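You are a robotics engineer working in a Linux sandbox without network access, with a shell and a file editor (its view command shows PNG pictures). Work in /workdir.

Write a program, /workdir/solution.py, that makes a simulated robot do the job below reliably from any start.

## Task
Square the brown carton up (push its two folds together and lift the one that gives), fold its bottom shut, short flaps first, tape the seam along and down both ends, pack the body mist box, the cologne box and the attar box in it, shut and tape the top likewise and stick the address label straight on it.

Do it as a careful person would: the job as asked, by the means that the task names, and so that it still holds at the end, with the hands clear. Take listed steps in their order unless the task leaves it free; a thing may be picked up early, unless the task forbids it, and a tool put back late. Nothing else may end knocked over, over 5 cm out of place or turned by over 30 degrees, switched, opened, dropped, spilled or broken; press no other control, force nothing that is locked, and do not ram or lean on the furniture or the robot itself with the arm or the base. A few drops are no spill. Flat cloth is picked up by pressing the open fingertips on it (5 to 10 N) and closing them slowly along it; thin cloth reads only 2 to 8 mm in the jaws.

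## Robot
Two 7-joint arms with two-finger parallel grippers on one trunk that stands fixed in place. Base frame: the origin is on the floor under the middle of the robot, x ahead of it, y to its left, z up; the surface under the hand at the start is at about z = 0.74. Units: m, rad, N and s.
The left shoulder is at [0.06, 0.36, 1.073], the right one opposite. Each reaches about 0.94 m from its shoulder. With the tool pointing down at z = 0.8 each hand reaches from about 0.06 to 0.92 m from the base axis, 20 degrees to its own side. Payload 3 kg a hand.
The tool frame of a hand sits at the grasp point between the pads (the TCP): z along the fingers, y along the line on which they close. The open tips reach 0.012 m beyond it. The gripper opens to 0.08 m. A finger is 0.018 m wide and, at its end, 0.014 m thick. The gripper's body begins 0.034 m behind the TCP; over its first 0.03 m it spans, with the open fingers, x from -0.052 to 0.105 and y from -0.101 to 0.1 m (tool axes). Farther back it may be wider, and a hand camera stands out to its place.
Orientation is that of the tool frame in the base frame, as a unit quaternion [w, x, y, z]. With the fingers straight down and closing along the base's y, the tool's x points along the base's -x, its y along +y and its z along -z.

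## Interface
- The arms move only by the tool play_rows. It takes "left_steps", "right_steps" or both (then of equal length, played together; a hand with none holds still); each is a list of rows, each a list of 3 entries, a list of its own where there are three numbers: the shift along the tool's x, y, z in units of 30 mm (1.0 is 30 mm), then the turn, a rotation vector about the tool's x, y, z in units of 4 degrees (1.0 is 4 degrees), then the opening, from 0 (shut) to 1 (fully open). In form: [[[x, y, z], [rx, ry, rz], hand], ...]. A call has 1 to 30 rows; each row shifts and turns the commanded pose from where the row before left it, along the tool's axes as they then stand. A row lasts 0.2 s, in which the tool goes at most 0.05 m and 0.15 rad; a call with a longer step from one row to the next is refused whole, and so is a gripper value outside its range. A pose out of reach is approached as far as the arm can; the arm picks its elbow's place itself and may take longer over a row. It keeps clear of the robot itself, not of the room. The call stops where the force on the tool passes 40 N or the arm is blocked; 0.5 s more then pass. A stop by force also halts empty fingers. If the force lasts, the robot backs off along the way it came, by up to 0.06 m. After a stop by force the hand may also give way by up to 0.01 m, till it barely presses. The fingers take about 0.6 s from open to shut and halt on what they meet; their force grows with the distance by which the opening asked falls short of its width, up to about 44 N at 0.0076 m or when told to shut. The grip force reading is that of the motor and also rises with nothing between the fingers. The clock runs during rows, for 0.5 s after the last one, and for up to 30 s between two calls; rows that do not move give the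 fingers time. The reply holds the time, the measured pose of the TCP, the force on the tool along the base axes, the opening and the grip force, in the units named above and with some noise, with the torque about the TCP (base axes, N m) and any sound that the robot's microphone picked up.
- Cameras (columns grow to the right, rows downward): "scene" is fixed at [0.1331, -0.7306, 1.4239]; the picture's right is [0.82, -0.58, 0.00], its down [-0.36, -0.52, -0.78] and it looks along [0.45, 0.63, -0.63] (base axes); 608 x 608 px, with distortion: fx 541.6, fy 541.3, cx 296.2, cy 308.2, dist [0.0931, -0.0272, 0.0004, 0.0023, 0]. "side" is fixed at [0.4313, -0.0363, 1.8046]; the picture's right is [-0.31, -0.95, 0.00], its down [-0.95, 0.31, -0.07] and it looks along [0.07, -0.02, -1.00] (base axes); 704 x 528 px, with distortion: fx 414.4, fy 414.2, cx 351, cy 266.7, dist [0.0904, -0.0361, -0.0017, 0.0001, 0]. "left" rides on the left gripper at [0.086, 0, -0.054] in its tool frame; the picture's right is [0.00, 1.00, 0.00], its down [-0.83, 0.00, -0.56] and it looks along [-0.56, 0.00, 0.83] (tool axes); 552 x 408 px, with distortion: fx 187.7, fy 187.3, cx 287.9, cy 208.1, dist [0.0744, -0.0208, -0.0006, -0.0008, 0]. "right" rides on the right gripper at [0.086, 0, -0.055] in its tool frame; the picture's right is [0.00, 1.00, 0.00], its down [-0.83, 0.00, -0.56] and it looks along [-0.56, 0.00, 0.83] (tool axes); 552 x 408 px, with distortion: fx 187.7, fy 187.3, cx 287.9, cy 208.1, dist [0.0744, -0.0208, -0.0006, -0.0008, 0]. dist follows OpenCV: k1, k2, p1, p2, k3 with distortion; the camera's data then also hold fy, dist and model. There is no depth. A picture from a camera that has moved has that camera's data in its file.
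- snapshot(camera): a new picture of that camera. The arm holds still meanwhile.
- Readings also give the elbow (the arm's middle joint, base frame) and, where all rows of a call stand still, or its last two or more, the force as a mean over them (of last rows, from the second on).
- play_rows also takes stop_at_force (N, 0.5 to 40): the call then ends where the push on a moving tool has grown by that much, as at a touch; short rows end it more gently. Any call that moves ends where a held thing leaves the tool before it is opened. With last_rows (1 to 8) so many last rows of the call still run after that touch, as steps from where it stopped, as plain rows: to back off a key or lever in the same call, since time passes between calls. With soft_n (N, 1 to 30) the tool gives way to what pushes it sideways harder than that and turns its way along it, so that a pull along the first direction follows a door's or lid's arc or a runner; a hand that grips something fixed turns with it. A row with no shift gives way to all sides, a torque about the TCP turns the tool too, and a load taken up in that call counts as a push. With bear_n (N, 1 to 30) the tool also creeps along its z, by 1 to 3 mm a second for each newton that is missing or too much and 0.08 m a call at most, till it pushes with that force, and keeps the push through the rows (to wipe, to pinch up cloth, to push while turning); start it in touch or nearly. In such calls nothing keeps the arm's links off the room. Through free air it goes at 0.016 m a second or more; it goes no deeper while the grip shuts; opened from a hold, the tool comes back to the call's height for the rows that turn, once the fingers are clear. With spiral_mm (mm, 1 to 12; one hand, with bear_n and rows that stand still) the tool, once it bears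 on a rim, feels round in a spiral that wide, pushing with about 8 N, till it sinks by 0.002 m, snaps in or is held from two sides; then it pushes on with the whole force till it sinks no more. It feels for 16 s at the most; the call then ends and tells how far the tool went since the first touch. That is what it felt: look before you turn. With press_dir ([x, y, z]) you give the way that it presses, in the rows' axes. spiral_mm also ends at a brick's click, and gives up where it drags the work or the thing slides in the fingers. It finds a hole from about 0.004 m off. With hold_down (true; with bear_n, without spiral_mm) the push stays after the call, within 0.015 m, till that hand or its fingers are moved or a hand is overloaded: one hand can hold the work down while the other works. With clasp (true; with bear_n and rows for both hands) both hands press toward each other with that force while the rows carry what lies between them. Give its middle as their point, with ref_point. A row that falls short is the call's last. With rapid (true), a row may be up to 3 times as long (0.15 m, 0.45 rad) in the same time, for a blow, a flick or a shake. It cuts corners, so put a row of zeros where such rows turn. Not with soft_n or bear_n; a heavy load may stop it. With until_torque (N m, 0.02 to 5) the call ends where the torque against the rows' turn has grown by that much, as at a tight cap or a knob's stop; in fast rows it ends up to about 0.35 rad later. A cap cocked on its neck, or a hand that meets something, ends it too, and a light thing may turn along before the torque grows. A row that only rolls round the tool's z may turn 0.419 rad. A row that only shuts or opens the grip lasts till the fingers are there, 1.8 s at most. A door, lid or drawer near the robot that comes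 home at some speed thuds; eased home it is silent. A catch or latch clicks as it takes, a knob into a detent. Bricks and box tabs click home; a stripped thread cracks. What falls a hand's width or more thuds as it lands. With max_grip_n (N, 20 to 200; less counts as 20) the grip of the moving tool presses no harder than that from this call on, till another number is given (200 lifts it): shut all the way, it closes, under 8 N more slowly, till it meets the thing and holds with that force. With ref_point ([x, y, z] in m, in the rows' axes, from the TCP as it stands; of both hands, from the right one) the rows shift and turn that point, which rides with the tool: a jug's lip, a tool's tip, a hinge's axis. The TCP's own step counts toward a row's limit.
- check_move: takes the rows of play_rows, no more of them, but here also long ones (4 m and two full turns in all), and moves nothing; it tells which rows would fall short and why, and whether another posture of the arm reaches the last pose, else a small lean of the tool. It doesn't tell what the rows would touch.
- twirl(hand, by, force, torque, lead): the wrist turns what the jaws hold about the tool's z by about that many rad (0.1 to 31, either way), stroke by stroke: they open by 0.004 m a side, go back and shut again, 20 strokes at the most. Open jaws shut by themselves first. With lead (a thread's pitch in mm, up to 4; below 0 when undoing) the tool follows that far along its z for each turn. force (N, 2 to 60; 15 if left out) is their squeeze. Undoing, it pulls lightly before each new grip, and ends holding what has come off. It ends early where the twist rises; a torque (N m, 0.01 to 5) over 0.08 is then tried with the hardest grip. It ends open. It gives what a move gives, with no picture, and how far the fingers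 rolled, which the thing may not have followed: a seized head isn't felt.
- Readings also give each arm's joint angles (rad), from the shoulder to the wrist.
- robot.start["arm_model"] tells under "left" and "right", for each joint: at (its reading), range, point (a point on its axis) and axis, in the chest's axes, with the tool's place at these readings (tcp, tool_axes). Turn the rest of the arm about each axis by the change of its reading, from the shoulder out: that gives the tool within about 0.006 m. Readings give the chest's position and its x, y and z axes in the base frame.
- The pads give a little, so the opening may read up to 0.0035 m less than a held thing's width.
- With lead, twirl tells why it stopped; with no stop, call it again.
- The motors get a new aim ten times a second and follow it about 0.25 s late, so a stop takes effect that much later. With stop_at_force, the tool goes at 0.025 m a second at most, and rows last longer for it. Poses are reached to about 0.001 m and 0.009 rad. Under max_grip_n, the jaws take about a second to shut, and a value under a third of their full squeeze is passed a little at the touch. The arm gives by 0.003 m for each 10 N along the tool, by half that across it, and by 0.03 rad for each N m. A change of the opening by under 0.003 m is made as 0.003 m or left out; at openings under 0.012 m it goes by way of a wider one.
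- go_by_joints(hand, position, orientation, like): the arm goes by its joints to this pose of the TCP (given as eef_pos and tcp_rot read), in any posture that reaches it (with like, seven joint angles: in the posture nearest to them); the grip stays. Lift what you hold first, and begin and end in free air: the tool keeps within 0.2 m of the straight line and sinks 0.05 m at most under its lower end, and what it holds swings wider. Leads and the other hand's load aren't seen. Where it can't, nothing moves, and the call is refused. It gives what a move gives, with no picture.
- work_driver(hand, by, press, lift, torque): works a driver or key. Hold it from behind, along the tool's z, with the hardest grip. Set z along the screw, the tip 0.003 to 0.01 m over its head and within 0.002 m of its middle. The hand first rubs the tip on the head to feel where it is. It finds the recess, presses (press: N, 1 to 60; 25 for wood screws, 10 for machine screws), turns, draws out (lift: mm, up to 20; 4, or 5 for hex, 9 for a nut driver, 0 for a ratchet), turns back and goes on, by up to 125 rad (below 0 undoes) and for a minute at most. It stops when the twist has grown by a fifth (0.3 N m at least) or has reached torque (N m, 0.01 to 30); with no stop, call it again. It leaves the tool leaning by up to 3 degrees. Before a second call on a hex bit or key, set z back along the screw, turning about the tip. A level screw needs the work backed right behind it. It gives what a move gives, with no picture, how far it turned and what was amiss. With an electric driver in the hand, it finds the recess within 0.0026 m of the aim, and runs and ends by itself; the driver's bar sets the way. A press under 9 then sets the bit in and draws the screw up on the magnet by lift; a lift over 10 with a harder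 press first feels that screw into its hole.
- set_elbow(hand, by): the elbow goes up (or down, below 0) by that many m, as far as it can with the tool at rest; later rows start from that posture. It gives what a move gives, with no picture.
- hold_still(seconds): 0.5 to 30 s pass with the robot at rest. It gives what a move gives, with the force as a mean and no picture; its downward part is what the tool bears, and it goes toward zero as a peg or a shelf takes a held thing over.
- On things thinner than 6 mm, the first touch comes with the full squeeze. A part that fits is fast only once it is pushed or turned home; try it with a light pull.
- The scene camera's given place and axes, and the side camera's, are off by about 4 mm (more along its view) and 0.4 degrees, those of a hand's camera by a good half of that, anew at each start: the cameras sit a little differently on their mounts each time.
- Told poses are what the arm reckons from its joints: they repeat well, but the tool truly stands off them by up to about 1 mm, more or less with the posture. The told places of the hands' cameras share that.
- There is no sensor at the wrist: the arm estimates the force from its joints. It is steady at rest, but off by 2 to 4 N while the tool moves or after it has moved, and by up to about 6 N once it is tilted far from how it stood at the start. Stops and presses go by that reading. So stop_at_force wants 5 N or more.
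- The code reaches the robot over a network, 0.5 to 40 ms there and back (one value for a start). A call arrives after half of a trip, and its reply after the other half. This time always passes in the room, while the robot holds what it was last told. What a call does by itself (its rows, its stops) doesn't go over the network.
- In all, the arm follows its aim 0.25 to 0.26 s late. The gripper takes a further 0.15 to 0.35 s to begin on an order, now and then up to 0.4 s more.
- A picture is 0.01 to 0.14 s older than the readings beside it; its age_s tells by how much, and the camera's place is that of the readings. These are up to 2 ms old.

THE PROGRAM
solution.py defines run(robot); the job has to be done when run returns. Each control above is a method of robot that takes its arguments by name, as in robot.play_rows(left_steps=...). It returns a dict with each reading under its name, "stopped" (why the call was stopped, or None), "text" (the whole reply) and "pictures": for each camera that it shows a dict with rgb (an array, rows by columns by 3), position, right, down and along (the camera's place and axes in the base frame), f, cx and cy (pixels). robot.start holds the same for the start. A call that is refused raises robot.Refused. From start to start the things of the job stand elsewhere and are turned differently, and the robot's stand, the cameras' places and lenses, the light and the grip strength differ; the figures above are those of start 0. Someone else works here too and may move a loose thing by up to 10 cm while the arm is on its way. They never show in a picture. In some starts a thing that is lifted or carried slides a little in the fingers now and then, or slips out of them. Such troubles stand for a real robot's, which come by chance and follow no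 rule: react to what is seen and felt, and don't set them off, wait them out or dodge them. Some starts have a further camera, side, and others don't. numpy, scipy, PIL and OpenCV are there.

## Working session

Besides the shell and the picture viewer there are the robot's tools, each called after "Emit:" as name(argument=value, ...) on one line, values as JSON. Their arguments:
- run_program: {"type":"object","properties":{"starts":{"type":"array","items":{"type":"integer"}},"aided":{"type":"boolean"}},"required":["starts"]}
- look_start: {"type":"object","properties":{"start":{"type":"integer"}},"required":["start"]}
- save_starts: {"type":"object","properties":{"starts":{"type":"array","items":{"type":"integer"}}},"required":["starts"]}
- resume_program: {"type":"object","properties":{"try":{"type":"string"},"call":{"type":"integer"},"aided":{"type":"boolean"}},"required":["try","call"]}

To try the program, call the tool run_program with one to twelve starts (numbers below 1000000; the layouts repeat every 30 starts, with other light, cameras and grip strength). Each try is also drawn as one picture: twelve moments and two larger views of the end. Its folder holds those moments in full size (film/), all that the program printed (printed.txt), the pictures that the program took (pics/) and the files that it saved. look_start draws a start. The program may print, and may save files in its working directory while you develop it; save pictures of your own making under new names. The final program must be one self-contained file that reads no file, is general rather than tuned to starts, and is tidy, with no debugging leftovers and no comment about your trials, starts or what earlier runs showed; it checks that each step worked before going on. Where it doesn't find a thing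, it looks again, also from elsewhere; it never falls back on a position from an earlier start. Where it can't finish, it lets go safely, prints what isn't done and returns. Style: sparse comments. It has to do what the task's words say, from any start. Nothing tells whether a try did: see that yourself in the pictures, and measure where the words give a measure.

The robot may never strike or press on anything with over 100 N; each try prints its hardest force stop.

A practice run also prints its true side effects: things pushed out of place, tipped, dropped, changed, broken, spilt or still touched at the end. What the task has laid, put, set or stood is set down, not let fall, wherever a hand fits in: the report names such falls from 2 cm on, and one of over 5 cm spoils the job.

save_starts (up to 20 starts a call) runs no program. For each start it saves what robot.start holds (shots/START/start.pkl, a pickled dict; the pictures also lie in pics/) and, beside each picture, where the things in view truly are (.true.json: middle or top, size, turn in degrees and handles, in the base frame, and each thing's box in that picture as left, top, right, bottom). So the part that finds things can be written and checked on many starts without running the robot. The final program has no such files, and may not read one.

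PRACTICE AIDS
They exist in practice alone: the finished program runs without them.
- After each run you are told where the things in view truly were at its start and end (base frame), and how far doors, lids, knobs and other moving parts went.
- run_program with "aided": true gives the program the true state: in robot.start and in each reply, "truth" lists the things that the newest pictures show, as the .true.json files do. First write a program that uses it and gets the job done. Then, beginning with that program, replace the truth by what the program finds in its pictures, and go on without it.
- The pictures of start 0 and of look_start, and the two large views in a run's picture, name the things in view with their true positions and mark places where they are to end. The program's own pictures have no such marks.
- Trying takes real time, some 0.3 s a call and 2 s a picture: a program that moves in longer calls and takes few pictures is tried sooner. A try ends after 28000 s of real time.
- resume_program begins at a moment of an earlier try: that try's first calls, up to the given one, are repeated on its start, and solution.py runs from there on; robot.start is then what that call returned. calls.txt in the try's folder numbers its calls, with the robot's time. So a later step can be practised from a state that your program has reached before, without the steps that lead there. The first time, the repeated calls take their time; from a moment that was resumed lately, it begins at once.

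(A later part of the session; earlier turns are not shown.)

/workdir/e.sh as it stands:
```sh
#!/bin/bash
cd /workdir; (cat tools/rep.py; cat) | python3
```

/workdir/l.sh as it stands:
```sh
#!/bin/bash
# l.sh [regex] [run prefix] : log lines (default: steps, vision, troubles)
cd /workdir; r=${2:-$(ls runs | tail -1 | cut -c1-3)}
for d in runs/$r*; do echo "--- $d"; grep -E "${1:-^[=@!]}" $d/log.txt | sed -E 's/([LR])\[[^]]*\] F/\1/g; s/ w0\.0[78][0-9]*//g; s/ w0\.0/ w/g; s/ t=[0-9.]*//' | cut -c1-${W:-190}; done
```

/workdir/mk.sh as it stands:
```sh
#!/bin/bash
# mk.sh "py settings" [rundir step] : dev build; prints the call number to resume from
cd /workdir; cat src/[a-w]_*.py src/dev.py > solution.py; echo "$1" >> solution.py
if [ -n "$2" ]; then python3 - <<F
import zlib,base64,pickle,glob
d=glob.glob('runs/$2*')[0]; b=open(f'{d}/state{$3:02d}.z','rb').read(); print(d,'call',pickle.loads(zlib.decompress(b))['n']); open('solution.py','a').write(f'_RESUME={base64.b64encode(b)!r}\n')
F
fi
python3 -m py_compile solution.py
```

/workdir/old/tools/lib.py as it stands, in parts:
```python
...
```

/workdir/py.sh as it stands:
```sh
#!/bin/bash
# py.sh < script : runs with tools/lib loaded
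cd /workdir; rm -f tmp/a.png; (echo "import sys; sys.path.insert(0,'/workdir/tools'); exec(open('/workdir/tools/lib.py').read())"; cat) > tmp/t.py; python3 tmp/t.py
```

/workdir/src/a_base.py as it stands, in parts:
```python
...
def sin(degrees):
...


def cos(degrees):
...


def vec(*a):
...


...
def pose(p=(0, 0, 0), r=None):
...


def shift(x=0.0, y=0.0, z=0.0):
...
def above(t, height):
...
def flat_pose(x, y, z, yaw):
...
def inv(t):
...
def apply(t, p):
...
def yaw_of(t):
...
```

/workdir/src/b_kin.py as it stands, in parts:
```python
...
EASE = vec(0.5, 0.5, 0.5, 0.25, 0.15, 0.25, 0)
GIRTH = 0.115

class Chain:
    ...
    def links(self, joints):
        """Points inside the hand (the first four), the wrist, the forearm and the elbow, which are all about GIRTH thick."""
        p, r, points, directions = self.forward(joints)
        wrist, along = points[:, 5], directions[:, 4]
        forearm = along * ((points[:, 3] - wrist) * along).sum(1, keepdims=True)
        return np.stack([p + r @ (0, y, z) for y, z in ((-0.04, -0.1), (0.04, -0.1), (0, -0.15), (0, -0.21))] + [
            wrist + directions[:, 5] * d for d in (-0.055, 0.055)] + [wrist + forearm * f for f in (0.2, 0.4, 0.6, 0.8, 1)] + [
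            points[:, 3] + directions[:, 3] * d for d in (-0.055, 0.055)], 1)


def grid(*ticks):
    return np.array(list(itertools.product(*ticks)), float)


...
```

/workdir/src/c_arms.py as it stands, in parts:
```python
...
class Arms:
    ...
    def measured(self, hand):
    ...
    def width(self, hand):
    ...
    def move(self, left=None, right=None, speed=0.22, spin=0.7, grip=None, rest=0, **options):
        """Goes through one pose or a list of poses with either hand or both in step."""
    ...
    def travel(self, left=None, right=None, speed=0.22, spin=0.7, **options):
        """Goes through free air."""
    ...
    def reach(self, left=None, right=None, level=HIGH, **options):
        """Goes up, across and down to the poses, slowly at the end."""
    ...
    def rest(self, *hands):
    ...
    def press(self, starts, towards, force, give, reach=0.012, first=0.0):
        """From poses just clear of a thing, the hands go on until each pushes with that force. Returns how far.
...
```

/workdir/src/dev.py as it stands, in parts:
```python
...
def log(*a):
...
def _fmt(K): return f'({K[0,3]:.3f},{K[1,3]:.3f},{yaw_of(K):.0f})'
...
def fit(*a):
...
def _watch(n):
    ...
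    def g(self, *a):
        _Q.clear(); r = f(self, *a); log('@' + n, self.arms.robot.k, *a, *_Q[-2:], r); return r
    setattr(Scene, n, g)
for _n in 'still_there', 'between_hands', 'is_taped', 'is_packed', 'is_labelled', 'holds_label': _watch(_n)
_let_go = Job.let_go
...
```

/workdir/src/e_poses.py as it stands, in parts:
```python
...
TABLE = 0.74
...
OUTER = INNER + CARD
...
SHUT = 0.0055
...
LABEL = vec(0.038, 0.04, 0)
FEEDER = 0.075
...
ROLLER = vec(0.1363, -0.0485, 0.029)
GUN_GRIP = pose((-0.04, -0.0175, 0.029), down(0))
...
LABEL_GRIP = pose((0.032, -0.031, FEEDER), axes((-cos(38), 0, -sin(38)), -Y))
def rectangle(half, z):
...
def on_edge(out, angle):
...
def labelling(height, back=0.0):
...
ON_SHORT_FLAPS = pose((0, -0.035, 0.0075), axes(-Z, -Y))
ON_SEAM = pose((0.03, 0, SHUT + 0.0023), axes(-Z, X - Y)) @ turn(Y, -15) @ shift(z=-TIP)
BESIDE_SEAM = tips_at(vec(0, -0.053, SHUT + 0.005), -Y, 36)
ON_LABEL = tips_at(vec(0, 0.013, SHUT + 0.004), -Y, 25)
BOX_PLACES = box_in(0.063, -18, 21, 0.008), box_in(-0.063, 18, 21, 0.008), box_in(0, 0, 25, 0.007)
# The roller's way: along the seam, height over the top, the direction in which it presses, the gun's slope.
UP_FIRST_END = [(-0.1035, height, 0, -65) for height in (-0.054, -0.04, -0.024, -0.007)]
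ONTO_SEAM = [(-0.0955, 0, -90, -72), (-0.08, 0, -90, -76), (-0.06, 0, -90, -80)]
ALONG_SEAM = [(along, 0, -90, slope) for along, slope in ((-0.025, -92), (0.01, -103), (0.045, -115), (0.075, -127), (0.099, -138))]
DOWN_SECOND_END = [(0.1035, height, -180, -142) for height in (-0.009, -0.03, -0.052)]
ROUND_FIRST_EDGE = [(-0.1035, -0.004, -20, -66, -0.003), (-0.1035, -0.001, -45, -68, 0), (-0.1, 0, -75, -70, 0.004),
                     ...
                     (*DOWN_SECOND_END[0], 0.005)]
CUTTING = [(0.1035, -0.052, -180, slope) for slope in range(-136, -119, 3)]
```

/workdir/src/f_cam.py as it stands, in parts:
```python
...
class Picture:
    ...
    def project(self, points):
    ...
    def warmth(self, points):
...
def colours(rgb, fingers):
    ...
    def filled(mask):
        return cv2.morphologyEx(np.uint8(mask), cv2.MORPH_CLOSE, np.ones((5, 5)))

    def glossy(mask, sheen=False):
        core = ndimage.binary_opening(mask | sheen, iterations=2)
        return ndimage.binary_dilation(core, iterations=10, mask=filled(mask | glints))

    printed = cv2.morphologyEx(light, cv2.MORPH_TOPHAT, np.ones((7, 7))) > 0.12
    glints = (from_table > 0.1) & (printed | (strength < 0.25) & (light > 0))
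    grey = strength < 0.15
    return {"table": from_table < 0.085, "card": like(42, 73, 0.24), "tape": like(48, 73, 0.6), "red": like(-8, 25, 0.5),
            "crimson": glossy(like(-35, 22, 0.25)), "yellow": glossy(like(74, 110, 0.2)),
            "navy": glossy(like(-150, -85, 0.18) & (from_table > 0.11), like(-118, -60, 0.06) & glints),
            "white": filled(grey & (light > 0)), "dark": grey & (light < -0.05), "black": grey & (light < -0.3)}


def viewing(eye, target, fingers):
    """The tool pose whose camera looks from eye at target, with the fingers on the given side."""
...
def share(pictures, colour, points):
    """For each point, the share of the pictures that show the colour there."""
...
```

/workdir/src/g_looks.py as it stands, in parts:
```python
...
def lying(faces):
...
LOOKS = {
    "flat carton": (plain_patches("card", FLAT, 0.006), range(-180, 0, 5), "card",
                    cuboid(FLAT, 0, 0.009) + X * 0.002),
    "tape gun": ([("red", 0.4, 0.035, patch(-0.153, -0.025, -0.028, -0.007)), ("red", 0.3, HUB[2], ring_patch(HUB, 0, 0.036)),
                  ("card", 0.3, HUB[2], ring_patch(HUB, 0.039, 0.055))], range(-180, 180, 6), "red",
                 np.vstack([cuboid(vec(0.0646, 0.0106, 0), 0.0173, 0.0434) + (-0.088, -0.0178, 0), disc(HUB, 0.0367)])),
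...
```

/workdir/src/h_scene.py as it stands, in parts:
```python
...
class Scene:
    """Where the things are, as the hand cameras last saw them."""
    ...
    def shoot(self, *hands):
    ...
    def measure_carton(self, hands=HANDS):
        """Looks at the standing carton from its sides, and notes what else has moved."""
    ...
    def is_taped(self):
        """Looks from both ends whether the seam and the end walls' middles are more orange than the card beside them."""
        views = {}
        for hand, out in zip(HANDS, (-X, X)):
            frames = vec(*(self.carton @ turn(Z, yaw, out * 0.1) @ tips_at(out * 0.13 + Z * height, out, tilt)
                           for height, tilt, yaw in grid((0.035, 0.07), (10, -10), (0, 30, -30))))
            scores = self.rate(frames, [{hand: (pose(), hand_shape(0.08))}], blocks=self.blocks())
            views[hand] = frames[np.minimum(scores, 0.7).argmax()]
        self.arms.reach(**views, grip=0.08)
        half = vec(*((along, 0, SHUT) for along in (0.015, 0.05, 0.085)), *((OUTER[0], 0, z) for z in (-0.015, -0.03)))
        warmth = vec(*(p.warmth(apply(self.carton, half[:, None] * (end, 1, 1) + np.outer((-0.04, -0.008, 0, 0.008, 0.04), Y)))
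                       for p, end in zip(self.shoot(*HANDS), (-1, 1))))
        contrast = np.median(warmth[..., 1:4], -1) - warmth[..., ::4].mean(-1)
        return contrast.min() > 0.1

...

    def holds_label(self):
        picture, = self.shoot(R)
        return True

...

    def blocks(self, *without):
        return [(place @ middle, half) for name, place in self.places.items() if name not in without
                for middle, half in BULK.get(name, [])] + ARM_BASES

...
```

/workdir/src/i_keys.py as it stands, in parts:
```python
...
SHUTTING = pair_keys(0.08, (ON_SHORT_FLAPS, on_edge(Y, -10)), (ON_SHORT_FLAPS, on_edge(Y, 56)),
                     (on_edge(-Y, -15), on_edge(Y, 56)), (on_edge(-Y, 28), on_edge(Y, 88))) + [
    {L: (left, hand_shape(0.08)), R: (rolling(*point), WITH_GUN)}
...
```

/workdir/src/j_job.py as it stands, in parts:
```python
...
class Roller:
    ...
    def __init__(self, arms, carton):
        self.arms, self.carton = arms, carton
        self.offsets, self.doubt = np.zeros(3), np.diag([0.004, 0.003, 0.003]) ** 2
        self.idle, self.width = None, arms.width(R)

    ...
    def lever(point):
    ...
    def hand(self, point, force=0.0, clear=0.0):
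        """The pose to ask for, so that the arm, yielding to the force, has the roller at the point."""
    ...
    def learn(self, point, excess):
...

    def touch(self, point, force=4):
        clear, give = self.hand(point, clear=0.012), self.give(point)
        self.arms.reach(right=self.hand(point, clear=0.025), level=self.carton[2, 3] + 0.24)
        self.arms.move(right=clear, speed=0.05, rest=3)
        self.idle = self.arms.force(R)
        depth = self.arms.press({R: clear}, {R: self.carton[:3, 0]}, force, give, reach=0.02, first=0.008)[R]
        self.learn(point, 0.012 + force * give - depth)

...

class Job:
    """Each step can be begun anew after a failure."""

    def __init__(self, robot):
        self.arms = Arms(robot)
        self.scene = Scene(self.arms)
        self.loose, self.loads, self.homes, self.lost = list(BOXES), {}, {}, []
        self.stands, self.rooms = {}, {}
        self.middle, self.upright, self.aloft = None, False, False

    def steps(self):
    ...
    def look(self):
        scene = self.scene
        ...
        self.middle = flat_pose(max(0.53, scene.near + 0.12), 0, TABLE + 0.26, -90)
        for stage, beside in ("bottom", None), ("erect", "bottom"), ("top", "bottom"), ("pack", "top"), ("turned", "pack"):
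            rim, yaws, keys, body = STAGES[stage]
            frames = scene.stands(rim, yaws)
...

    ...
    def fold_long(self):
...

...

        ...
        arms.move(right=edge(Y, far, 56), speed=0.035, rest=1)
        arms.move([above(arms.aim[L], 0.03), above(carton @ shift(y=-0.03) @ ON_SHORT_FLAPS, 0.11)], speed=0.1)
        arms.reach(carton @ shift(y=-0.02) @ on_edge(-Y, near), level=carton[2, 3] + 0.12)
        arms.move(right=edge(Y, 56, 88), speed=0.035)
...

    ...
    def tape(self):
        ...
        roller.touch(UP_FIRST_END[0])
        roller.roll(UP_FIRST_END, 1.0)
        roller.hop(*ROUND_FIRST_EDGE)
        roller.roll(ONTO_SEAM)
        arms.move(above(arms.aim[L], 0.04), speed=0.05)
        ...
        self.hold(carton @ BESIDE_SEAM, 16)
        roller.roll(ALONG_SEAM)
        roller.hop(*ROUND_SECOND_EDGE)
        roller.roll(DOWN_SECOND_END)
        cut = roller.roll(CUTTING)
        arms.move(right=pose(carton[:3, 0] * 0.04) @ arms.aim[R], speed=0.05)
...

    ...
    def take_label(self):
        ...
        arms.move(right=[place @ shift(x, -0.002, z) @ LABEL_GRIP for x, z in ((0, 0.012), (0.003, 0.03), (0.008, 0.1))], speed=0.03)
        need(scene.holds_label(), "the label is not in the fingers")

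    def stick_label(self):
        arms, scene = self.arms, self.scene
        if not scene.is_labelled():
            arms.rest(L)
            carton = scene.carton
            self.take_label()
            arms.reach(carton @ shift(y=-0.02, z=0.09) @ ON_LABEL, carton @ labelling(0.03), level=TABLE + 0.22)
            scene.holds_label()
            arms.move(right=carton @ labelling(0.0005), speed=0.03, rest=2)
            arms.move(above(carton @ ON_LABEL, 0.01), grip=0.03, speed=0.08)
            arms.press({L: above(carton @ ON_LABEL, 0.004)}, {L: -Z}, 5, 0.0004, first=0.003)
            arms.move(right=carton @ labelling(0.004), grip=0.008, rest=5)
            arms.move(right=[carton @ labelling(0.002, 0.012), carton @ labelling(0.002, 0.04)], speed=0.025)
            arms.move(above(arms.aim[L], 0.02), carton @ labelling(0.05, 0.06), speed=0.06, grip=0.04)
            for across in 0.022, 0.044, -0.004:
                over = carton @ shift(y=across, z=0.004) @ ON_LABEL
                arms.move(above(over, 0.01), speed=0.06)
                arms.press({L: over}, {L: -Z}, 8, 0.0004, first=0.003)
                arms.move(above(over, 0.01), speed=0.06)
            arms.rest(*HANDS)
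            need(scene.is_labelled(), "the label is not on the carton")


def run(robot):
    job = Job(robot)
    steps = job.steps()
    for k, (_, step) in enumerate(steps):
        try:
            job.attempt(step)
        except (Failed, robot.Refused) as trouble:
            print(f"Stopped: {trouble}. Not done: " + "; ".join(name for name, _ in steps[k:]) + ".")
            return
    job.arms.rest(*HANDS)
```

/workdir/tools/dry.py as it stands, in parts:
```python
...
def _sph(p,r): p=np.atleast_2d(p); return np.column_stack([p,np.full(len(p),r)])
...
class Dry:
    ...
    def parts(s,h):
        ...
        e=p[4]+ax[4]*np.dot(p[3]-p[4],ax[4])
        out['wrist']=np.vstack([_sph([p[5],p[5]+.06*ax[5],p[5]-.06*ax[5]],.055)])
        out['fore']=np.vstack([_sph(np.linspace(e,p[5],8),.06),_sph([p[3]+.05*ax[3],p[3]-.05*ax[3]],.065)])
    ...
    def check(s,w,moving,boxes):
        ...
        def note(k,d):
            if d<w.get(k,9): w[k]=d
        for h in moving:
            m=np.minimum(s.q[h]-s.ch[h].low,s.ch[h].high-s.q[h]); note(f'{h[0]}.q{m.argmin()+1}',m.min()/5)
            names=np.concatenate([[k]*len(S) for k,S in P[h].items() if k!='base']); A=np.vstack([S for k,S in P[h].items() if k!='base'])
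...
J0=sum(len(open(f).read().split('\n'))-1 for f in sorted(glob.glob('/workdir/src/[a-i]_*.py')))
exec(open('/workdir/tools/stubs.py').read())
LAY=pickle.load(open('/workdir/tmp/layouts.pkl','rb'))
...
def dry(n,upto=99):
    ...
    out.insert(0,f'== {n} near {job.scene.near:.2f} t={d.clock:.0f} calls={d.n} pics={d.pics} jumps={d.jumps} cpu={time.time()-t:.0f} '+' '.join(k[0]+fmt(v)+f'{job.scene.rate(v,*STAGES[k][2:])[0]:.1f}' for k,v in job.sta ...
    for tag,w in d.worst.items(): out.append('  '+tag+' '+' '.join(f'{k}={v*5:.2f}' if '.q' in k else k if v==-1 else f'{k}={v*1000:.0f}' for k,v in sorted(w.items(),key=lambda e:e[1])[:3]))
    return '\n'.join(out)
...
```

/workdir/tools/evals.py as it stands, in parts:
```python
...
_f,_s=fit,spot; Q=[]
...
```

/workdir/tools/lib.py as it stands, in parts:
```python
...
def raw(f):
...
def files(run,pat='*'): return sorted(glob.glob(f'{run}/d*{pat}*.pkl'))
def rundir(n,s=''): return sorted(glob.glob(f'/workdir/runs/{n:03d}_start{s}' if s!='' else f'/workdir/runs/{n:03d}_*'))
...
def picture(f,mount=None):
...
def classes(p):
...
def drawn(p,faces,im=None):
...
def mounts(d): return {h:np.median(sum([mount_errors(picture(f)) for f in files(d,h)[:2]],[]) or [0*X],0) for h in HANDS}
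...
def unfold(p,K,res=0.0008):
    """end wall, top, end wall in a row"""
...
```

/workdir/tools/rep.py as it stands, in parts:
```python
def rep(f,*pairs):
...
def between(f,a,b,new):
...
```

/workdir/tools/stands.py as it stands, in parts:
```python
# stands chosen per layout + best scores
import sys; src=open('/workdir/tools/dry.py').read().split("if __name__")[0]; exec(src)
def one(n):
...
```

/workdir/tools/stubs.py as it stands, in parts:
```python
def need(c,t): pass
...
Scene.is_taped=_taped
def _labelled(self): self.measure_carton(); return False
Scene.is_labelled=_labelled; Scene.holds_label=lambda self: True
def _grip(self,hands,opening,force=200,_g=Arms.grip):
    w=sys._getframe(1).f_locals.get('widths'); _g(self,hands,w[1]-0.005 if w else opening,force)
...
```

```bash
cd /workdir && ./e.sh <<'E'
between('b_kin.py','        return np.stack([p + r @ (0, y, z)','\n\ndef grid','''        hand = [p + r @ (0, y, z) for y, z in ((-0.04, -0.1), (0.04, -0.1), (0, -0.15), (0, -0.21))]
        arm = [wrist + forearm * part + directions[:, 5] * aside
               for part, aside in ((0, 0), (0, 0.07), (0.2, 0.06), (0.4, 0.035), (0.6, 0), (0.8, 0))]
        return np.stack(hand + arm + [points[:, 3] + directions[:, 3] * aside for aside in (-0.055, 0, 0.055)], 1)
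''')
rep('b_kin.py','GIRTH = 0.115','GIRTH = 0.118')
rep('e_poses.py','ON_SEAM = ','OVER_NEAR_FLAP = shift(0, -0.04, 0.092) @ ON_SHORT_FLAPS\nON_SEAM = ',
 '(-0.054, -0.04, -0.024, -0.007)','(-0.045, -0.034, -0.021, -0.007)','(-0.009, -0.03, -0.052)','(-0.009, -0.027, -0.045)','(0.1035, -0.052, -180, slope)','(0.1035, -0.045, -180, slope)')
rep('j_job.py','above(carton @ shift(y=-0.03) @ ON_SHORT_FLAPS, 0.11)]','carton @ OVER_NEAR_FLAP]','level=carton[2, 3] + 0.12)','level=carton[2, 3] + 0.1)',
 '("top", "bottom")','("top", None)')
rep('i_keys.py','(on_edge(-Y, -15), on_edge(Y, 56)),','(OVER_NEAR_FLAP, on_edge(Y, 56)), (on_edge(-Y, -15), on_edge(Y, 56)),\n                    ')
E
python3 - <<'E'
s=open('/workdir/tools/dry.py').read()
s=s.replace("        for h in moving:\n","        l=[s.ch[h].links(s.q[h][None])[0] for h in HANDS]; D=cdist(*l); D[:4,:4]=1; note('ARMS',D.min()-GIRTH)\n        for h in moving:\n")
s=s.replace("out['wrist']=np.vstack([_sph([p[5],p[5]+.06*ax[5],p[5]-.06*ax[5]],.055)])","out['wrist']=np.vstack([_sph([p[5],p[5]+.07*ax[5]],.055)])")
s=s.replace("for tag,w in d.worst.items(): out.append(","for tag,w in [(t,{k:v for k,v in w.items() if 'rear~' not in k or v<2}) for t,w in d.worst.items()]:\n        if w: out.append(")
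open('/workdir/tools/dry.py','w').write(s)
E
sed -n '/def links/,/def grid/p' src/b_kin.py; ./py.sh <<'E'
d=rundir(35,5)[0]; m=mounts(d)
ps=[picture(f,m) for f in sorted(files(d,'left')[:2]+files(d,'right')[:2])]
ims=[]
for p in ps:
    c=np.int32(p.project(vec(.335,.321,.758))); c=np.clip(c,(46,46),(505,361)); cr=lambda im: cv2.resize(im[c[1]-46:c[1]+46,c[0]-46:c[0]+46],None,fx=1.5,fy=1.5)
    ims+=[cr(drawn(p,apply(flat_pose(.335,.321,TABLE,10),LOOKS['attar box'][3]))),cr(classes(p))]
for g in (.325,.32,9),(.335,.321,10): print(fit([(p,'crimson',lying(LOOKS['attar box'][3])) for p in ps],g,(.01,.01,10)))
d=rundir(45,23)[0]
cv2.imwrite('tmp/a.png',np.vstack([np.hstack(ims),np.hstack([cv2.imread(glob.glob(f'{d}/d{k:03d}*.png')[0]) for k in (80,81)])]))
E
```

```text
    def links(self, joints):
        """Points inside the hand (the first four), the wrist, the forearm and the elbow, which are all about GIRTH thick."""
        p, r, points, directions = self.forward(joints)
        wrist, along = points[:, 5], directions[:, 4]
        forearm = along * ((points[:, 3] - wrist) * along).sum(1, keepdims=True)
        hand = [p + r @ (0, y, z) for y, z in ((-0.04, -0.1), (0.04, -0.1), (0, -0.15), (0, -0.21))]
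        arm = [wrist + forearm * part + directions[:, 5] * aside
               for part, aside in ((0, 0), (0, 0.07), (0.2, 0.06), (0.4, 0.035), (0.6, 0), (0.8, 0))]
        return np.stack(hand + arm + [points[:, 3] + directions[:, 3] * aside for aside in (-0.055, 0, 0.055)], 1)


def grid(*ticks):
(array([ 0.3085,  0.3136, 17.5128]), np.float64(0.2863636363636364))
(array([ 0.3077,  0.3216, 10.5872]), np.float64(0.2242152466367713))
```

View /workdir/tmp/a.png

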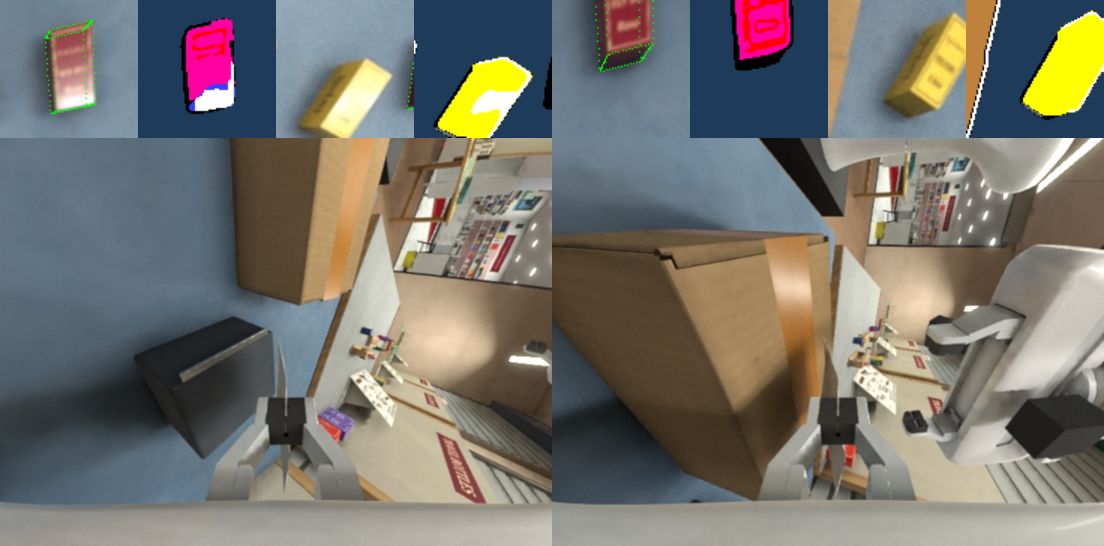

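```bash
cd /workdir && ./e.sh <<'E'
between('h_scene.py','    def holds_label','    def blocks','''    def see_label(self, frame):
        """Looks down on the carton. How the label lies in the frame where it is expected, or None if it is not there."""
        self.arms.reach(self.carton @ viewing((0, -0.08, 0.26), (0, 0.03, 0), Y), grip=0.08, level=TABLE + 0.3)
        picture, = self.shoot(L)
        if share([picture], "white", apply(frame, grid(*np.outer(LABEL, np.linspace(-0.8, 0.8, 7))))).mean() < 0.4:
            return None
        outline = rectangle(LABEL, 0)[None]
        (x, y, yaw), quality = fit([(picture, "white", lambda x, y, yaw: apply(frame @ flat_pose(x, y, 0, yaw), outline))],
                                   (0, 0, 0), (0.01, 0.01, 10))
        return flat_pose(x, y, 0, yaw) if quality > 0.45 else pose()

''')
between('j_job.py','        need(scene.holds_label()','\n\ndef run','''
    def stick_label(self):
        arms, scene = self.arms, self.scene
        scene.measure_carton()
        arms.rest(*HANDS)
        if scene.see_label(scene.carton @ LABEL_PLACE) is None:
            arms.rest(L)
            self.take_label()
            self.lay_label()
        lie = scene.see_label(scene.carton @ LABEL_PLACE)
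        need(lie is not None and abs(yaw_of(lie)) < 8, "the label does not lie straight on the carton")

    def lay_label(self):
        """The right hand lays the label's free edge on, the left presses that down and then the rest."""
        arms, scene, carton = self.arms, self.scene, self.scene.carton
        arms.reach(right=carton @ labelling(0.03), level=TABLE + 0.22)
        held = inv(LABEL_GRIP) @ shift(z=FEEDER)
        slide = scene.see_label(arms.measured(R) @ held)
        need(slide is not None, "the label is not in the fingers")
        mend = held @ inv(slide) @ inv(held)
        arms.travel(carton @ shift(y=-0.02, z=0.09) @ ON_LABEL, carton @ labelling(0.03) @ mend)
        arms.move(right=carton @ labelling(0.0005) @ mend, speed=0.03, rest=2)
        arms.move(above(carton @ ON_LABEL, 0.01), grip=0.03, speed=0.08)
        arms.press({L: above(carton @ ON_LABEL, 0.004)}, {L: -Z}, 5, 0.0004, first=0.003)
        arms.move(right=carton @ labelling(0.004) @ mend, grip=0.008, rest=5)
        arms.move(right=[carton @ labelling(0.002, back) @ mend for back in (0.012, 0.04)], speed=0.025)
        arms.move(above(arms.aim[L], 0.02), carton @ labelling(0.05, 0.06), speed=0.06, grip=0.04)
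        for across in 0.022, 0.044, -0.004:
            over = carton @ shift(y=across, z=0.004) @ ON_LABEL
            arms.move(above(over, 0.01), speed=0.06)
            arms.press({L: over}, {L: -Z}, 8, 0.0004, first=0.003)
            arms.move(above(over, 0.01), speed=0.06)
        arms.rest(*HANDS)
''')
rep('e_poses.py','BOX_PLACES = ','LABEL_PLACE = flat_pose(0, 0.033, SHUT, 90)\nBOX_PLACES = ')
rep('f_cam.py','''    glints = (from_table > 0.1) & (printed | (strength < 0.25) & (light > 0))
''','''    glints = (from_table > 0.1) & (printed | (strength < 0.25) & (light > 0))
    shade = (from_table > 0.16) & (strength < 0.25) & (light < -0.6)
''','filled(mask | glints)','filled(mask | glints | shade)')
rep('dev.py',"'is_labelled', 'holds_label'","'see_label'","log('@' + n, self.arms.robot.k, *a, *_Q[-2:], r)","log('@' + n, self.arms.robot.k, *[x for x in a if isinstance(x, str)], *_Q[-2:], _fmt(r) if np.ndim(r) else r)")
E
python3 - <<'E'
s=open('/workdir/tools/stubs.py').read()
a=s.index('def _labelled'); b=s.index('def _grip')
s=s[:a]+'''def _label(self,frame,_f=Scene.see_label):
    try: _f(self,frame)
    except AttributeError: pass
    self.nl=getattr(self,'nl',0)+1; return None if self.nl==1 else pose()
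Scene.see_label=_label
'''+s[b:]
open('/workdir/tools/stubs.py','w').write(s)
E
OMP_NUM_THREADS=1 python3 tools/evals.py 34 35 36 43 44;  ./mk.sh "_STRICT=True" 045_start23 10
```

```text
034_start26 label [0.   0.49 0.   0.  ]
034_start26 leaflet [0.   0.75 0.   0.  ]
/035_start1 tape gun [1.   0.93 0.93 6.48]
/035_start1 attar box [1.   0.54 0.58 5.28]
043_start14 attar box [1.   0.7  0.89 5.03]
043_start25 attar box [1.   0.59 0.71 5.31]
tape gun score [0.77 0.77 0.91] q [0.78 0.79 0.93] maxerr 6.5
label score [0.49 0.63 0.91] q [0.   0.64 0.96] maxerr 4.1
leaflet score [0.75 0.77 0.87] q [0.   0.46 0.84] maxerr 14.7
flat carton score [0.81 0.84 0.88] q [0.67 0.68 0.84] maxerr 4.5
body mist box score [0.46 0.46 0.55] q [0.59 0.63 0.83] maxerr 3.7
cologne box score [0.44 0.49 0.54] q [0.67 0.67 0.94] maxerr 4.3
attar box score [0.54 0.54 0.64] q [0.58 0.62 0.8 ] maxerr 5.3
runs/045_start23 call 373
```

Emit:
resume_program(try="runs/045_start23", call=373, aided=true)

```text
start 23: the program ran to its end; ended at 863 s after 105 calls; force stops 0; side effects: cologne box was let fall 2 cm into its place; picture: runs/046_start23/film.png
truly, at the start (base frame, m): body mist box middle [0.336, 0.109, 0.758], turned 32.0 degrees; brown carton inside top [0.38, -0.195, 0.813], turned -60.0 degrees; cologne box middle [0.5, 0.031, 0.758], turned -38.0 degrees; attar box middle [0.44, 0.257, 0.758], turned -176.0 degrees; address label middle [0.634, 0.026, 0.815], turned -61.0 degrees; brown carton back top flap middle [0.563, -0.251, 0.751], turned to 0.0 degrees (shut 90.0, open 0.0); brown carton front top flap middle [0.494, -0.13, 0.742], turned to 0.0 degrees (shut 90.0, open 0.0); brown carton back wall middle [0.488, -0.294, 0.751], turned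 to 178.0 degrees (shut 90.0, open 0.0); brown carton left top flap middle [0.475, -0.106, 0.748], turned to 0.0 degrees (shut 90.0, open 0.0); brown carton right wall middle [0.504, -0.321, 0.744], turned to 2.0 degrees (shut 90.0, open 0.0); label feeder middle [0.672, 0.046, 0.777], turned -61.0 degrees; brown carton left wall middle [0.404, -0.147, 0.748], turned to 2.0 degrees (shut 90.0, open 0.0); brown carton back bottom flap middle [0.414, -0.337, 0.751], turned to 0.0 degrees (shut 90.0, open 0.0); brown carton right bottom flap middle [0.432, -0.361, 0.744], turned to -0.0 degrees (shut 90.0, open 0.0); brown carton front bottom flap middle [0.344, -0.216, 0.742], turned to 0.0 degrees (shut 90.0, open 0.0); brown carton left bottom flap middle [0.332, -0.188, 0.748], turned to 0.0 degrees (shut 90.0, open 0.0)
truly, at the end (base frame, m): brown carton middle [0.465, 0.032, 0.792], turned -160.0 degrees; body mist box middle [0.386, 0.09, 0.765], turned 19.0 degrees; brown carton inside top [0.44, 0.1, 0.748], turned -160.0 degrees; cologne box middle [0.494, 0.123, 0.765], turned -154.0 degrees; attar box middle [0.437, 0.108, 0.761], turned 20.0 degrees; address label middle [0.634, 0.026, 0.815], turned -61.0 degrees; brown carton right top flap middle [0.378, 0.077, 0.839], turned to 90.0 degrees (shut 90.0, open 0.0); brown carton left top flap middle [0.502, 0.123, 0.839], turned to 90.0 degrees (shut 90.0, open 0.0); brown carton right wall middle [0.345, 0.065, 0.792], turned to 90.1 degrees (shut 90.0, open 0.0); brown carton left wall middle [0.536, 0.135, 0.792], turned to 90.1 degrees (shut 90.0, open 0.0); brown carton back top flap middle [0.428, 0.134, 0.843], turned to 90.3 degrees (shut 90.0, open 0.0); brown carton front top flap middle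 [0.453, 0.066, 0.843], turned to 90.3 degrees (shut 90.0, open 0.0); brown carton left bottom flap middle [0.502, 0.123, 0.745], turned to 89.7 degrees (shut 90.0, open 0.0); brown carton back wall middle [0.416, 0.167, 0.792], turned to 89.9 degrees (shut 90.0, open 0.0); label feeder middle [0.672, 0.046, 0.777], turned -61.0 degrees; brown carton back bottom flap middle [0.428, 0.134, 0.742], turned to 90.0 degrees (shut 90.0, open 0.0)
truly, parts that move: brown carton back top flap turns from 90 (shut) to 0 (open) degrees: 0 at the start, -79.9 to 90.4 on the way, 90.3 at the end; brown carton front top flap turns from 90 (shut) to 0 (open) degrees: 0 at the start, -78 to 90.3 on the way, 90.3 at the end; brown carton back wall turns from 90 (shut) to 0 (open) degrees: 178 at the start, 45 to 178 on the way, 89.9 at the end; brown carton left top flap turns from 90 (shut) to 0 (open) degrees: 0 at the start, -97.4 to 138.1 on the way, 90 at the end; brown carton right wall turns from 90 (shut) to 0 (open) degrees: 2 at the start, 2 to 135 on the way, 90.1 at the end; brown carton left wall turns from 90 (shut) to 0 (open) degrees: 2 at the start, 2 to 135 on the way, 90.1 at the end; brown carton back bottom flap turns from 90 (shut) to 0 (open) degrees: 0 at the start, -1.4 to 90.3 on the way, 90 at the end; brown carton right bottom flap turns from 90 (shut) to 0 (open) degrees: -0 at the start, -0 to 158.2 on the way, 89.8 at the end
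Stopped at 10 shutting and taping the top Failed('the tape does not lie along the seam and down both ends')
```

```bash
cd /workdir && W=150 ./l.sh '^[=!]|@is|label|snap' | grep -v '^pic' | grep -vE '^#[0-9]+ (see_label|stick|measure|hover)'; (OMP_NUM_THREADS=1 python3 tools/dry.py > tmp/dry.txt 2>&1 &)
```

```text
--- runs/046_start23
== 10 shutting and taping the top call 373 real 818
#462 roll.tape R[-4,-4,-6] w221 heard: snap, rip | gun=[267,42,929]y19t90
#464 tape.shut L[1,0,-2] R[-1,-3,-6] w221 heard: snap | gun=[231,29,1030]y19t90
@is_taped 10 False
!FAILED the tape does not lie along the seam and down both ends shut
!STOP 10 KeyError(Failed('the tape does not lie along the seam and down both ends'))
```

```bash
cd /workdir && python3 tools/roll.py 046_start23 428 437; python3 tools/roll.py 046_start23 454 464; ./py.sh <<'E'
d=rundir(46,23)[0]; m=mounts(rundir(45,23)[0]); ims=[]
for k in 9,10:
    f=glob.glob(f'{d}/d{k:03d}*.pkl')[0]; p=picture(f,m); K=raw(f)['belief'][0]; ims.append(unfold(p,K)); end=-1 if 'left' in f else 1
    half = vec(*((along, 0, SHUT) for along in (0.015, 0.05, 0.085)), *((OUTER[0], 0, z) for z in (-0.015, -0.03,-0.045,-0.07,-0.085)))
    w=p.warmth(apply(K, half[:, None] * (end, 1, 1) + np.outer((-0.04, -0.008, 0, 0.008, 0.04), Y)))
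    print((np.median(w[..., 1:4], -1) - w[..., ::4].mean(-1)).round(2))
cv2.imwrite('tmp/a.png',np.hstack(ims))
E
```

```text
428 touc [-130, -46] lag [-1.1, 1.3] F [-1, 2, -4] 221 
429 touc [-130, -46] lag [-1.0, 1.2] F [-1, 2, -4] 221 
430 touc [-120, -47] lag [-0.3, 1.6] F [-1, 2, -5] 221 
431 touc [-118, -46] lag [0.4, 1.1] F [-1, 2, -5] 221 
432 touc [-118, -48] lag [3.5, 2.9] F [-5, 3, -4] 221 rip
433 roll [-117, -45] lag [4.9, 2.9] F [-6, 4, -3] 221 
434 roll [-117, -44] lag [5.8, 2.7] F [-6, 4, -3] 221 
435 roll [-115, -34] lag [4.6, 3.6] F [-6, 3, -5] 221 rip
436 roll [-115, -34] lag [5.8, 3.4] F [-6, 2, -6] 221 
437 roll [-114, -22] lag [5.3, 4.3] F [-5, 4, -7] 224 
454 roll [105, 14] lag [1.5, -2.7] F [1, 3, 0] 221 rip
455 roll [105, 14] lag [1.6, -3.4] F [2, 3, 3] 221 
456 hop. [129, -11] lag [-0.8, 1.0] F [1, 3, -4] 221 
457 roll [120, -9] lag [-1.5, 2.2] F [3, 2, -5] 221 
458 roll [120, -11] lag [-3.6, 3.7] F [5, 2, -3] 221 
459 roll [119, -28] lag [-3.3, 3.2] F [4, 2, -3] 221 
460 roll [119, -46] lag [-3.5, 3.0] F [3, 2, -5] 221 
461 roll [119, -46] lag [-4.0, 3.0] F [3, 2, -5] 221 
462 roll [118, -45] lag [-3.2, 2.2] F [5, 2, -6] 221 snap, rip
463 tape [156, -44] lag [-0.8, 0.4] F [-1, 3, -5] 221 
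464 tape [155, 56] lag [0.0, 1.0] F [2, 2, -6] 221 snap
[0.46 0.62 0.71 0.49 0.49 0.55 0.47 0.47]
[ 0.71  0.78  0.79 -0.01  0.    0.64  0.63  0.58]
```

View /workdir/tmp/a.png

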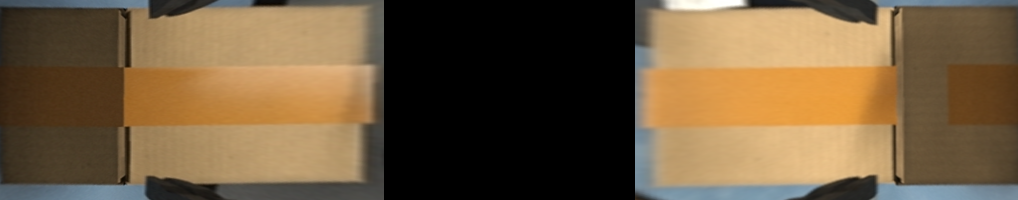

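```bash
cd /workdir && ./e.sh <<'E'
between('j_job.py','    def touch(self, point','\n\nclass Job','''    def lag(self):
        return np.subtract(*(apply(t @ inv(GUN_GRIP), ROLLER) for t in (self.arms.aim[R], self.arms.measured(R))))

    def push(self, point):
        """From the force reading, and on a long lever rather from how far the roller lags."""
        give = self.give(point)
        force = np.average([self.idle - self.arms.force(R), (self.lag() - self.slack) / give], 0, [0.0007 ** 2, give ** 2])
        return force @ self.carton[:3, :3] @ vec(cos(point[2]), 0, sin(point[2]))

    def hop(self, *points):
        """Goes without pressing, as round an edge where the roller would catch, and notes the readings in free air."""
        self.arms.move(right=[self.hand(point, clear=clear) for *point, clear in points], speed=0.03, rest=2)
        self.idle, self.slack = self.arms.force(R), self.lag()

    def touch(self, point, force=4):
        give = self.give(point)
        self.arms.reach(right=self.hand(point, clear=0.025), level=self.carton[2, 3] + 0.24)
        self.hop((*point, 0.012))
        depth = self.arms.press({R: self.arms.aim[R]}, {R: self.carton[:3, 0]}, force, give, reach=0.02, first=0.008)[R]
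        self.learn(point, 0.012 + force * give - depth)

    def roll(self, points, twist):
        """twist is the torque that the fingers are to bear; not much more pries them open. True if the tape was cut."""
        arms = self.arms
        for point in points:
            force, unrolled = twist / max(0.07, abs(self.lever(point))), point in CUTTING
            for _ in range(5):
                arms.move(right=self.hand(point, force), speed=0.04, spin=0.25, rest=2)
                if point in CUTTING and arms.heard.endswith("snap"):
                    return True
                unrolled |= "rip" in arms.heard
                push, pried = self.push(point), max(0, arms.width(R) - self.width - 0.0002) / 0.017
                excess = (push - force) * self.give(point) + pried * abs(self.lever(point))
                self.learn(point, excess - 0.001 * (push < 1.5))
                if not (unrolled or pried):
                    force *= 1.1
                elif excess > -0.2 * force * self.give(point):
                    break
            need(push > 1.5 and arms.width(R) > 0.015, "the roller lost the carton")
        return False
''')
rep('j_job.py','self.idle, self.width = None, arms.width(R)','self.idle, self.slack, self.width = None, None, arms.width(R)',
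 'roller.roll(UP_FIRST_END, 1.0)','roller.roll(UP_FIRST_END, 0.9)','roller.roll(ONTO_SEAM)','roller.roll(ONTO_SEAM, 0.72)','roller.roll(ALONG_SEAM)','roller.roll(ALONG_SEAM, 0.72)',
 'roller.roll(DOWN_SECOND_END)','roller.roll(DOWN_SECOND_END, 0.82)','roller.roll(CUTTING)','roller.roll(CUTTING, 0.82)')
rep('h_scene.py','for along in (0.015, 0.05, 0.085)), *((OUTER[0], 0, z) for z in (-0.015, -0.03)))','for along in np.linspace(0.01, 0.09, 5)), *((OUTER[0], 0, z) for z in (-0.008, -0.026)))')
E
./mk.sh "_STRICT=True" 045_start23 10; cat tmp/dry.txt
```

```text
runs/045_start23 call 373
```

Emit:
resume_program(try="runs/045_start23", call=373, aided=true)

```text
start 23: the program ran to its end; ended at 968 s after 179 calls; force stops 0; side effects: cologne box was let fall 2 cm into its place; picture: runs/047_start23/film.png
truly, at the start (base frame, m): body mist box middle [0.336, 0.109, 0.758], turned 32.0 degrees; brown carton inside top [0.38, -0.195, 0.813], turned -60.0 degrees; cologne box middle [0.5, 0.031, 0.758], turned -38.0 degrees; attar box middle [0.44, 0.257, 0.758], turned -176.0 degrees; address label middle [0.634, 0.026, 0.815], turned -61.0 degrees; brown carton back top flap middle [0.563, -0.251, 0.751], turned to 0.0 degrees (shut 90.0, open 0.0); brown carton front top flap middle [0.494, -0.13, 0.742], turned to 0.0 degrees (shut 90.0, open 0.0); brown carton back wall middle [0.488, -0.294, 0.751], turned to 178.0 degrees (shut 90.0, open 0.0); brown carton left top flap middle [0.475, -0.106, 0.748], turned to 0.0 degrees (shut 90.0, open 0.0); brown carton right wall middle [0.504, -0.321, 0.744], turned to 2.0 degrees (shut 90.0, open 0.0); label feeder middle [0.672, 0.046, 0.777], turned -61.0 degrees; brown carton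 left wall middle [0.404, -0.147, 0.748], turned to 2.0 degrees (shut 90.0, open 0.0); brown carton back bottom flap middle [0.414, -0.337, 0.751], turned to 0.0 degrees (shut 90.0, open 0.0); brown carton right bottom flap middle [0.432, -0.361, 0.744], turned to -0.0 degrees (shut 90.0, open 0.0); brown carton front bottom flap middle [0.344, -0.216, 0.742], turned to 0.0 degrees (shut 90.0, open 0.0); brown carton left bottom flap middle [0.332, -0.188, 0.748], turned to 0.0 degrees (shut 90.0, open 0.0)
truly, at the end (base frame, m): brown carton middle [0.465, 0.033, 0.792], turned -159.0 degrees; cologne box middle [0.493, 0.123, 0.765], turned -154.0 degrees; attar box middle [0.436, 0.107, 0.761], turned 20.0 degrees; address label middle [0.452, 0.07, 0.845], turned -63.0 degrees; brown carton back top flap middle [0.427, 0.134, 0.843], turned to 90.3 degrees (shut 90.0, open 0.0); brown carton left top flap middle [0.502, 0.123, 0.839], turned to 89.9 degrees (shut 90.0, open 0.0); brown carton back wall middle [0.415, 0.167, 0.792], turned to 89.9 degrees (shut 90.0, open 0.0); brown carton left wall middle [0.535, 0.136, 0.792], turned to 90.1 degrees (shut 90.0, open 0.0); brown carton front top flap middle [0.452, 0.066, 0.843], turned to 90.3 degrees (shut 90.0, open 0.0); brown carton right top flap middle [0.378, 0.076, 0.839], turned to 90.0 degrees (shut 90.0, open 0.0); red tape gun middle [0.45, -0.574, 0.769], turned -4.0 degrees; brown carton left bottom flap middle [0.502, 0.123, 0.745], turned to 89.7 degrees (shut 90.0, open 0.0); brown carton right wall middle [0.344, 0.064, 0.792], turned to 90.1 degrees (shut 90.0, open 0.0); carton leaflet middle [0.826, -0.306, 0.873], turned -86.0 degrees; brown carton front bottom flap middle [0.452,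 0.066, 0.742], turned to 90.0 degrees (shut 90.0, open 0.0)
truly, parts that move: brown carton back top flap turns from 90 (shut) to 0 (open) degrees: 0 at the start, -3.3 to 90.4 on the way, 90.3 at the end; brown carton front top flap turns from 90 (shut) to 0 (open) degrees: 0 at the start, -0.9 to 90.4 on the way, 90.3 at the end; brown carton back wall turns from 90 (shut) to 0 (open) degrees: 178 at the start, 89.9 to 178 on the way, 89.9 at the end; brown carton left top flap turns from 90 (shut) to 0 (open) degrees: 0 at the start, 0 to 92.2 on the way, 89.9 at the end; brown carton right wall turns from 90 (shut) to 0 (open) degrees: 2 at the start, 2 to 90.1 on the way, 90.1 at the end; brown carton left wall turns from 90 (shut) to 0 (open) degrees: 2 at the start, 2 to 90.1 on the way, 90.1 at the end; brown carton back bottom flap turns from 90 (shut) to 0 (open) degrees: 0 at the start, 0 to 0 on the way, 0 at the end; brown carton right bottom flap turns from 90 (shut) to 0 (open) degrees: -0 at the start, -0 to 89.8 on the way, 89.8 at the end
```

```bash
cd /workdir && W=150 ./l.sh '^[=!]|@is|@see_label|snap'; python3 tools/roll.py 047_start23 428 480 | sed 's/, /,/g' | paste - - | cut -c1-150; cat tmp/dry.txt | grep -v '^==' | sed -E 's/=-?[0-9.]+//g' | awk '{for(i=2;i<=NF;i++) print $1,$i}' | sort | uniq -c | sort -rn | head -40
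```

```text
--- runs/047_start23
== 10 shutting and taping the top call 373 real 0
#474 roll.tape R[-5,-4,-3] w221 heard: snap | gun=[282,45,935]y20t90
@is_taped 10 True
== 11 sticking the label on call 491 real 360
@see_label 13 None
@see_label 15 0.52 (0.002,0.004,-8)
@see_label 16 1.00 (-0.001,-0.001,5)
== done real 477
428 touc [-145,-46] lag [0.7,1.3] F [-1,4,-4] 221 	430 touc [-132,-46] lag [0.9,1.4] F [0,1,-4] 221 
431 touc [-121,-46] lag [0.7,1.5] F [-1,2,-5] 221 	432 touc [-119,-46] lag [1.0,1.2] F [0,2,-5] 221 
433 touc [-117,-47] lag [2.7,1.7] F [-3,2,-4] 221 rip	434 touc [-117,-47] lag [3.6,1.9] F [-4,1,-3] 221 
435 roll [-117,-44] lag [5.0,2.2] F [-4,2,-2] 221 	436 roll [-116,-45] lag [6.1,2.9] F [-5,2,-2] 221 
437 roll [-115,-44] lag [6.6,2.3] F [-5,3,-3] 221 	438 roll [-113,-44] lag [6.1,2.6] F [-6,3,-3] 224 
439 roll [-112,-44] lag [6.0,2.9] F [-6,2,-3] 224 	440 roll [-112,-34] lag [4.8,2.4] F [-3,2,-6] 224 
441 roll [-112,-34] lag [5.3,2.4] F [-5,2,-5] 224 	442 roll [-112,-21] lag [5.4,3.1] F [-4,4,-7] 224 rip
443 roll [-112,-8] lag [5.7,3.2] F [-4,4,-6] 227 rip	444 hop. [-91,17] lag [1.3,1.3] F [-1,4,-4] 221 rip
445 roll [-91,16] lag [-2.5,-5.2] F [-2,5,5] 221 	446 roll [-92,15] lag [-1.8,-4.1] F [-1,5,5] 221 
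447 roll [-92,15] lag [-2.2,-4.5] F [-1,5,5] 221 	448 roll [-91,15] lag [-2.8,-5.1] F [-1,5,5] 221 
449 roll [-92,15] lag [-2.6,-5.5] F [-1,5,6] 221 	450 roll [-76,15] lag [-1.9,-4.0] F [-2,3,6] 221 rip
451 roll [-56,15] lag [-1.6,-4.3] F [0,4,5] 221 rip	452 L [2,1,-1] 
453 L [0,1,-1] 	454 L [1,1,0] 
455 L [0,1,6] 	456 L [-1,1,9] 
457 L [-1,1,12] 	458 L [-2,1,18] 
459 roll [-21,16] lag [0.4,-4.5] F [-3,3,11] 221 rip	460 roll [14,17] lag [2.5,-3.8] F [-2,3,8] 221 rip
461 roll [48,16] lag [4.7,-3.8] F [-1,4,6] 221 rip,rip	462 roll [80,16] lag [4.1,-3.7] F [-2,2,3] 218 rip
463 roll [105,15] lag [3.1,-3.2] F [1,1,5] 221 rip	464 hop. [129,-9] lag [0.4,0.5] F [-1,3,-4] 221 
465 roll [121,-7] lag [-1.5,1.9] F [3,1,-5] 221 	466 roll [120,-8] lag [-3.3,3.1] F [6,2,-4] 221 rip
467 roll [120,-8] lag [-3.9,3.1] F [6,2,-4] 221 	468 roll [119,-26] lag [-3.5,2.8] F [6,1,-4] 221 rip
469 roll [119,-43] lag [-3.1,2.1] F [4,2,-3] 221 rip	470 roll [119,-44] lag [-3.8,2.8] F [5,2,-3] 221 
471 roll [118,-44] lag [-3.3,2.7] F [5,3,-5] 221 	472 roll [118,-44] lag [-3.8,2.8] F [5,3,-5] 221 
473 roll [117,-45] lag [-3.7,3.0] F [5,2,-5] 221 	474 roll [118,-45] lag [-4.7,2.6] F [7,2,-3] 221 snap
475 tape [153,-43] lag [0.1,0.9] F [-1,1,-5] 221 	476 tape [152,57] lag [0.7,1.1] F [0,2,-6] 221 
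477 tape [-1,114] lag [0.9,1.3] F [2,6,-5] 221 	
     29 3.shut:392 l.body-K
     29 3.fold_long:412<shut l.rear~rear
     29 3.fold_long:411<shut r.rear~neck
     29 10.shut:392 l.body-K
     29 10.fold_long:412<shut l.rear~rear
     29 10.fold_long:411<shut r.rear~neck
     15 4.turn_over:461 r.q4
      4 3.tape:438<shut l.q4
      4 3.fold_long:413<shut l.q4
      3 1.withdraw:348<erect r.q4
      2 3.fold_long:412<shut ARMS
      2 1.withdraw:348<erect l.wrist-own
      2 1.withdraw:348<erect l.JUMP
      1 4.withdraw:348<turn_over r.q4
      1 4.turn_over:468 l.cam-feeder
      1 3._roll<tape:436 r.body~wrist
      1 11.take_label:511<stick_label r.JUMP
      1 11.stick_label:521 l.neck~rear
      1 11.stick_label:521 l.REACH
      1 11.see_label<_label l.neck~rear
      1 11.see_label<_label l.REACH
      1 11.lay_label:535<stick_label r.JUMP
      1 10.shut:398 l.REACH
      1 10.is_taped<_taped l.REACH
      1 1.withdraw:348<erect l.q4
      1 1.squeeze:316<erect r.cam-tape
      1 1.lay_out:304<squeeze ARMS
      1 1.lay_out:302<squeeze ARMS
      1 1.lay_out:301<squeeze ARMS
      1 1.carry:260<put l.JUMP
```

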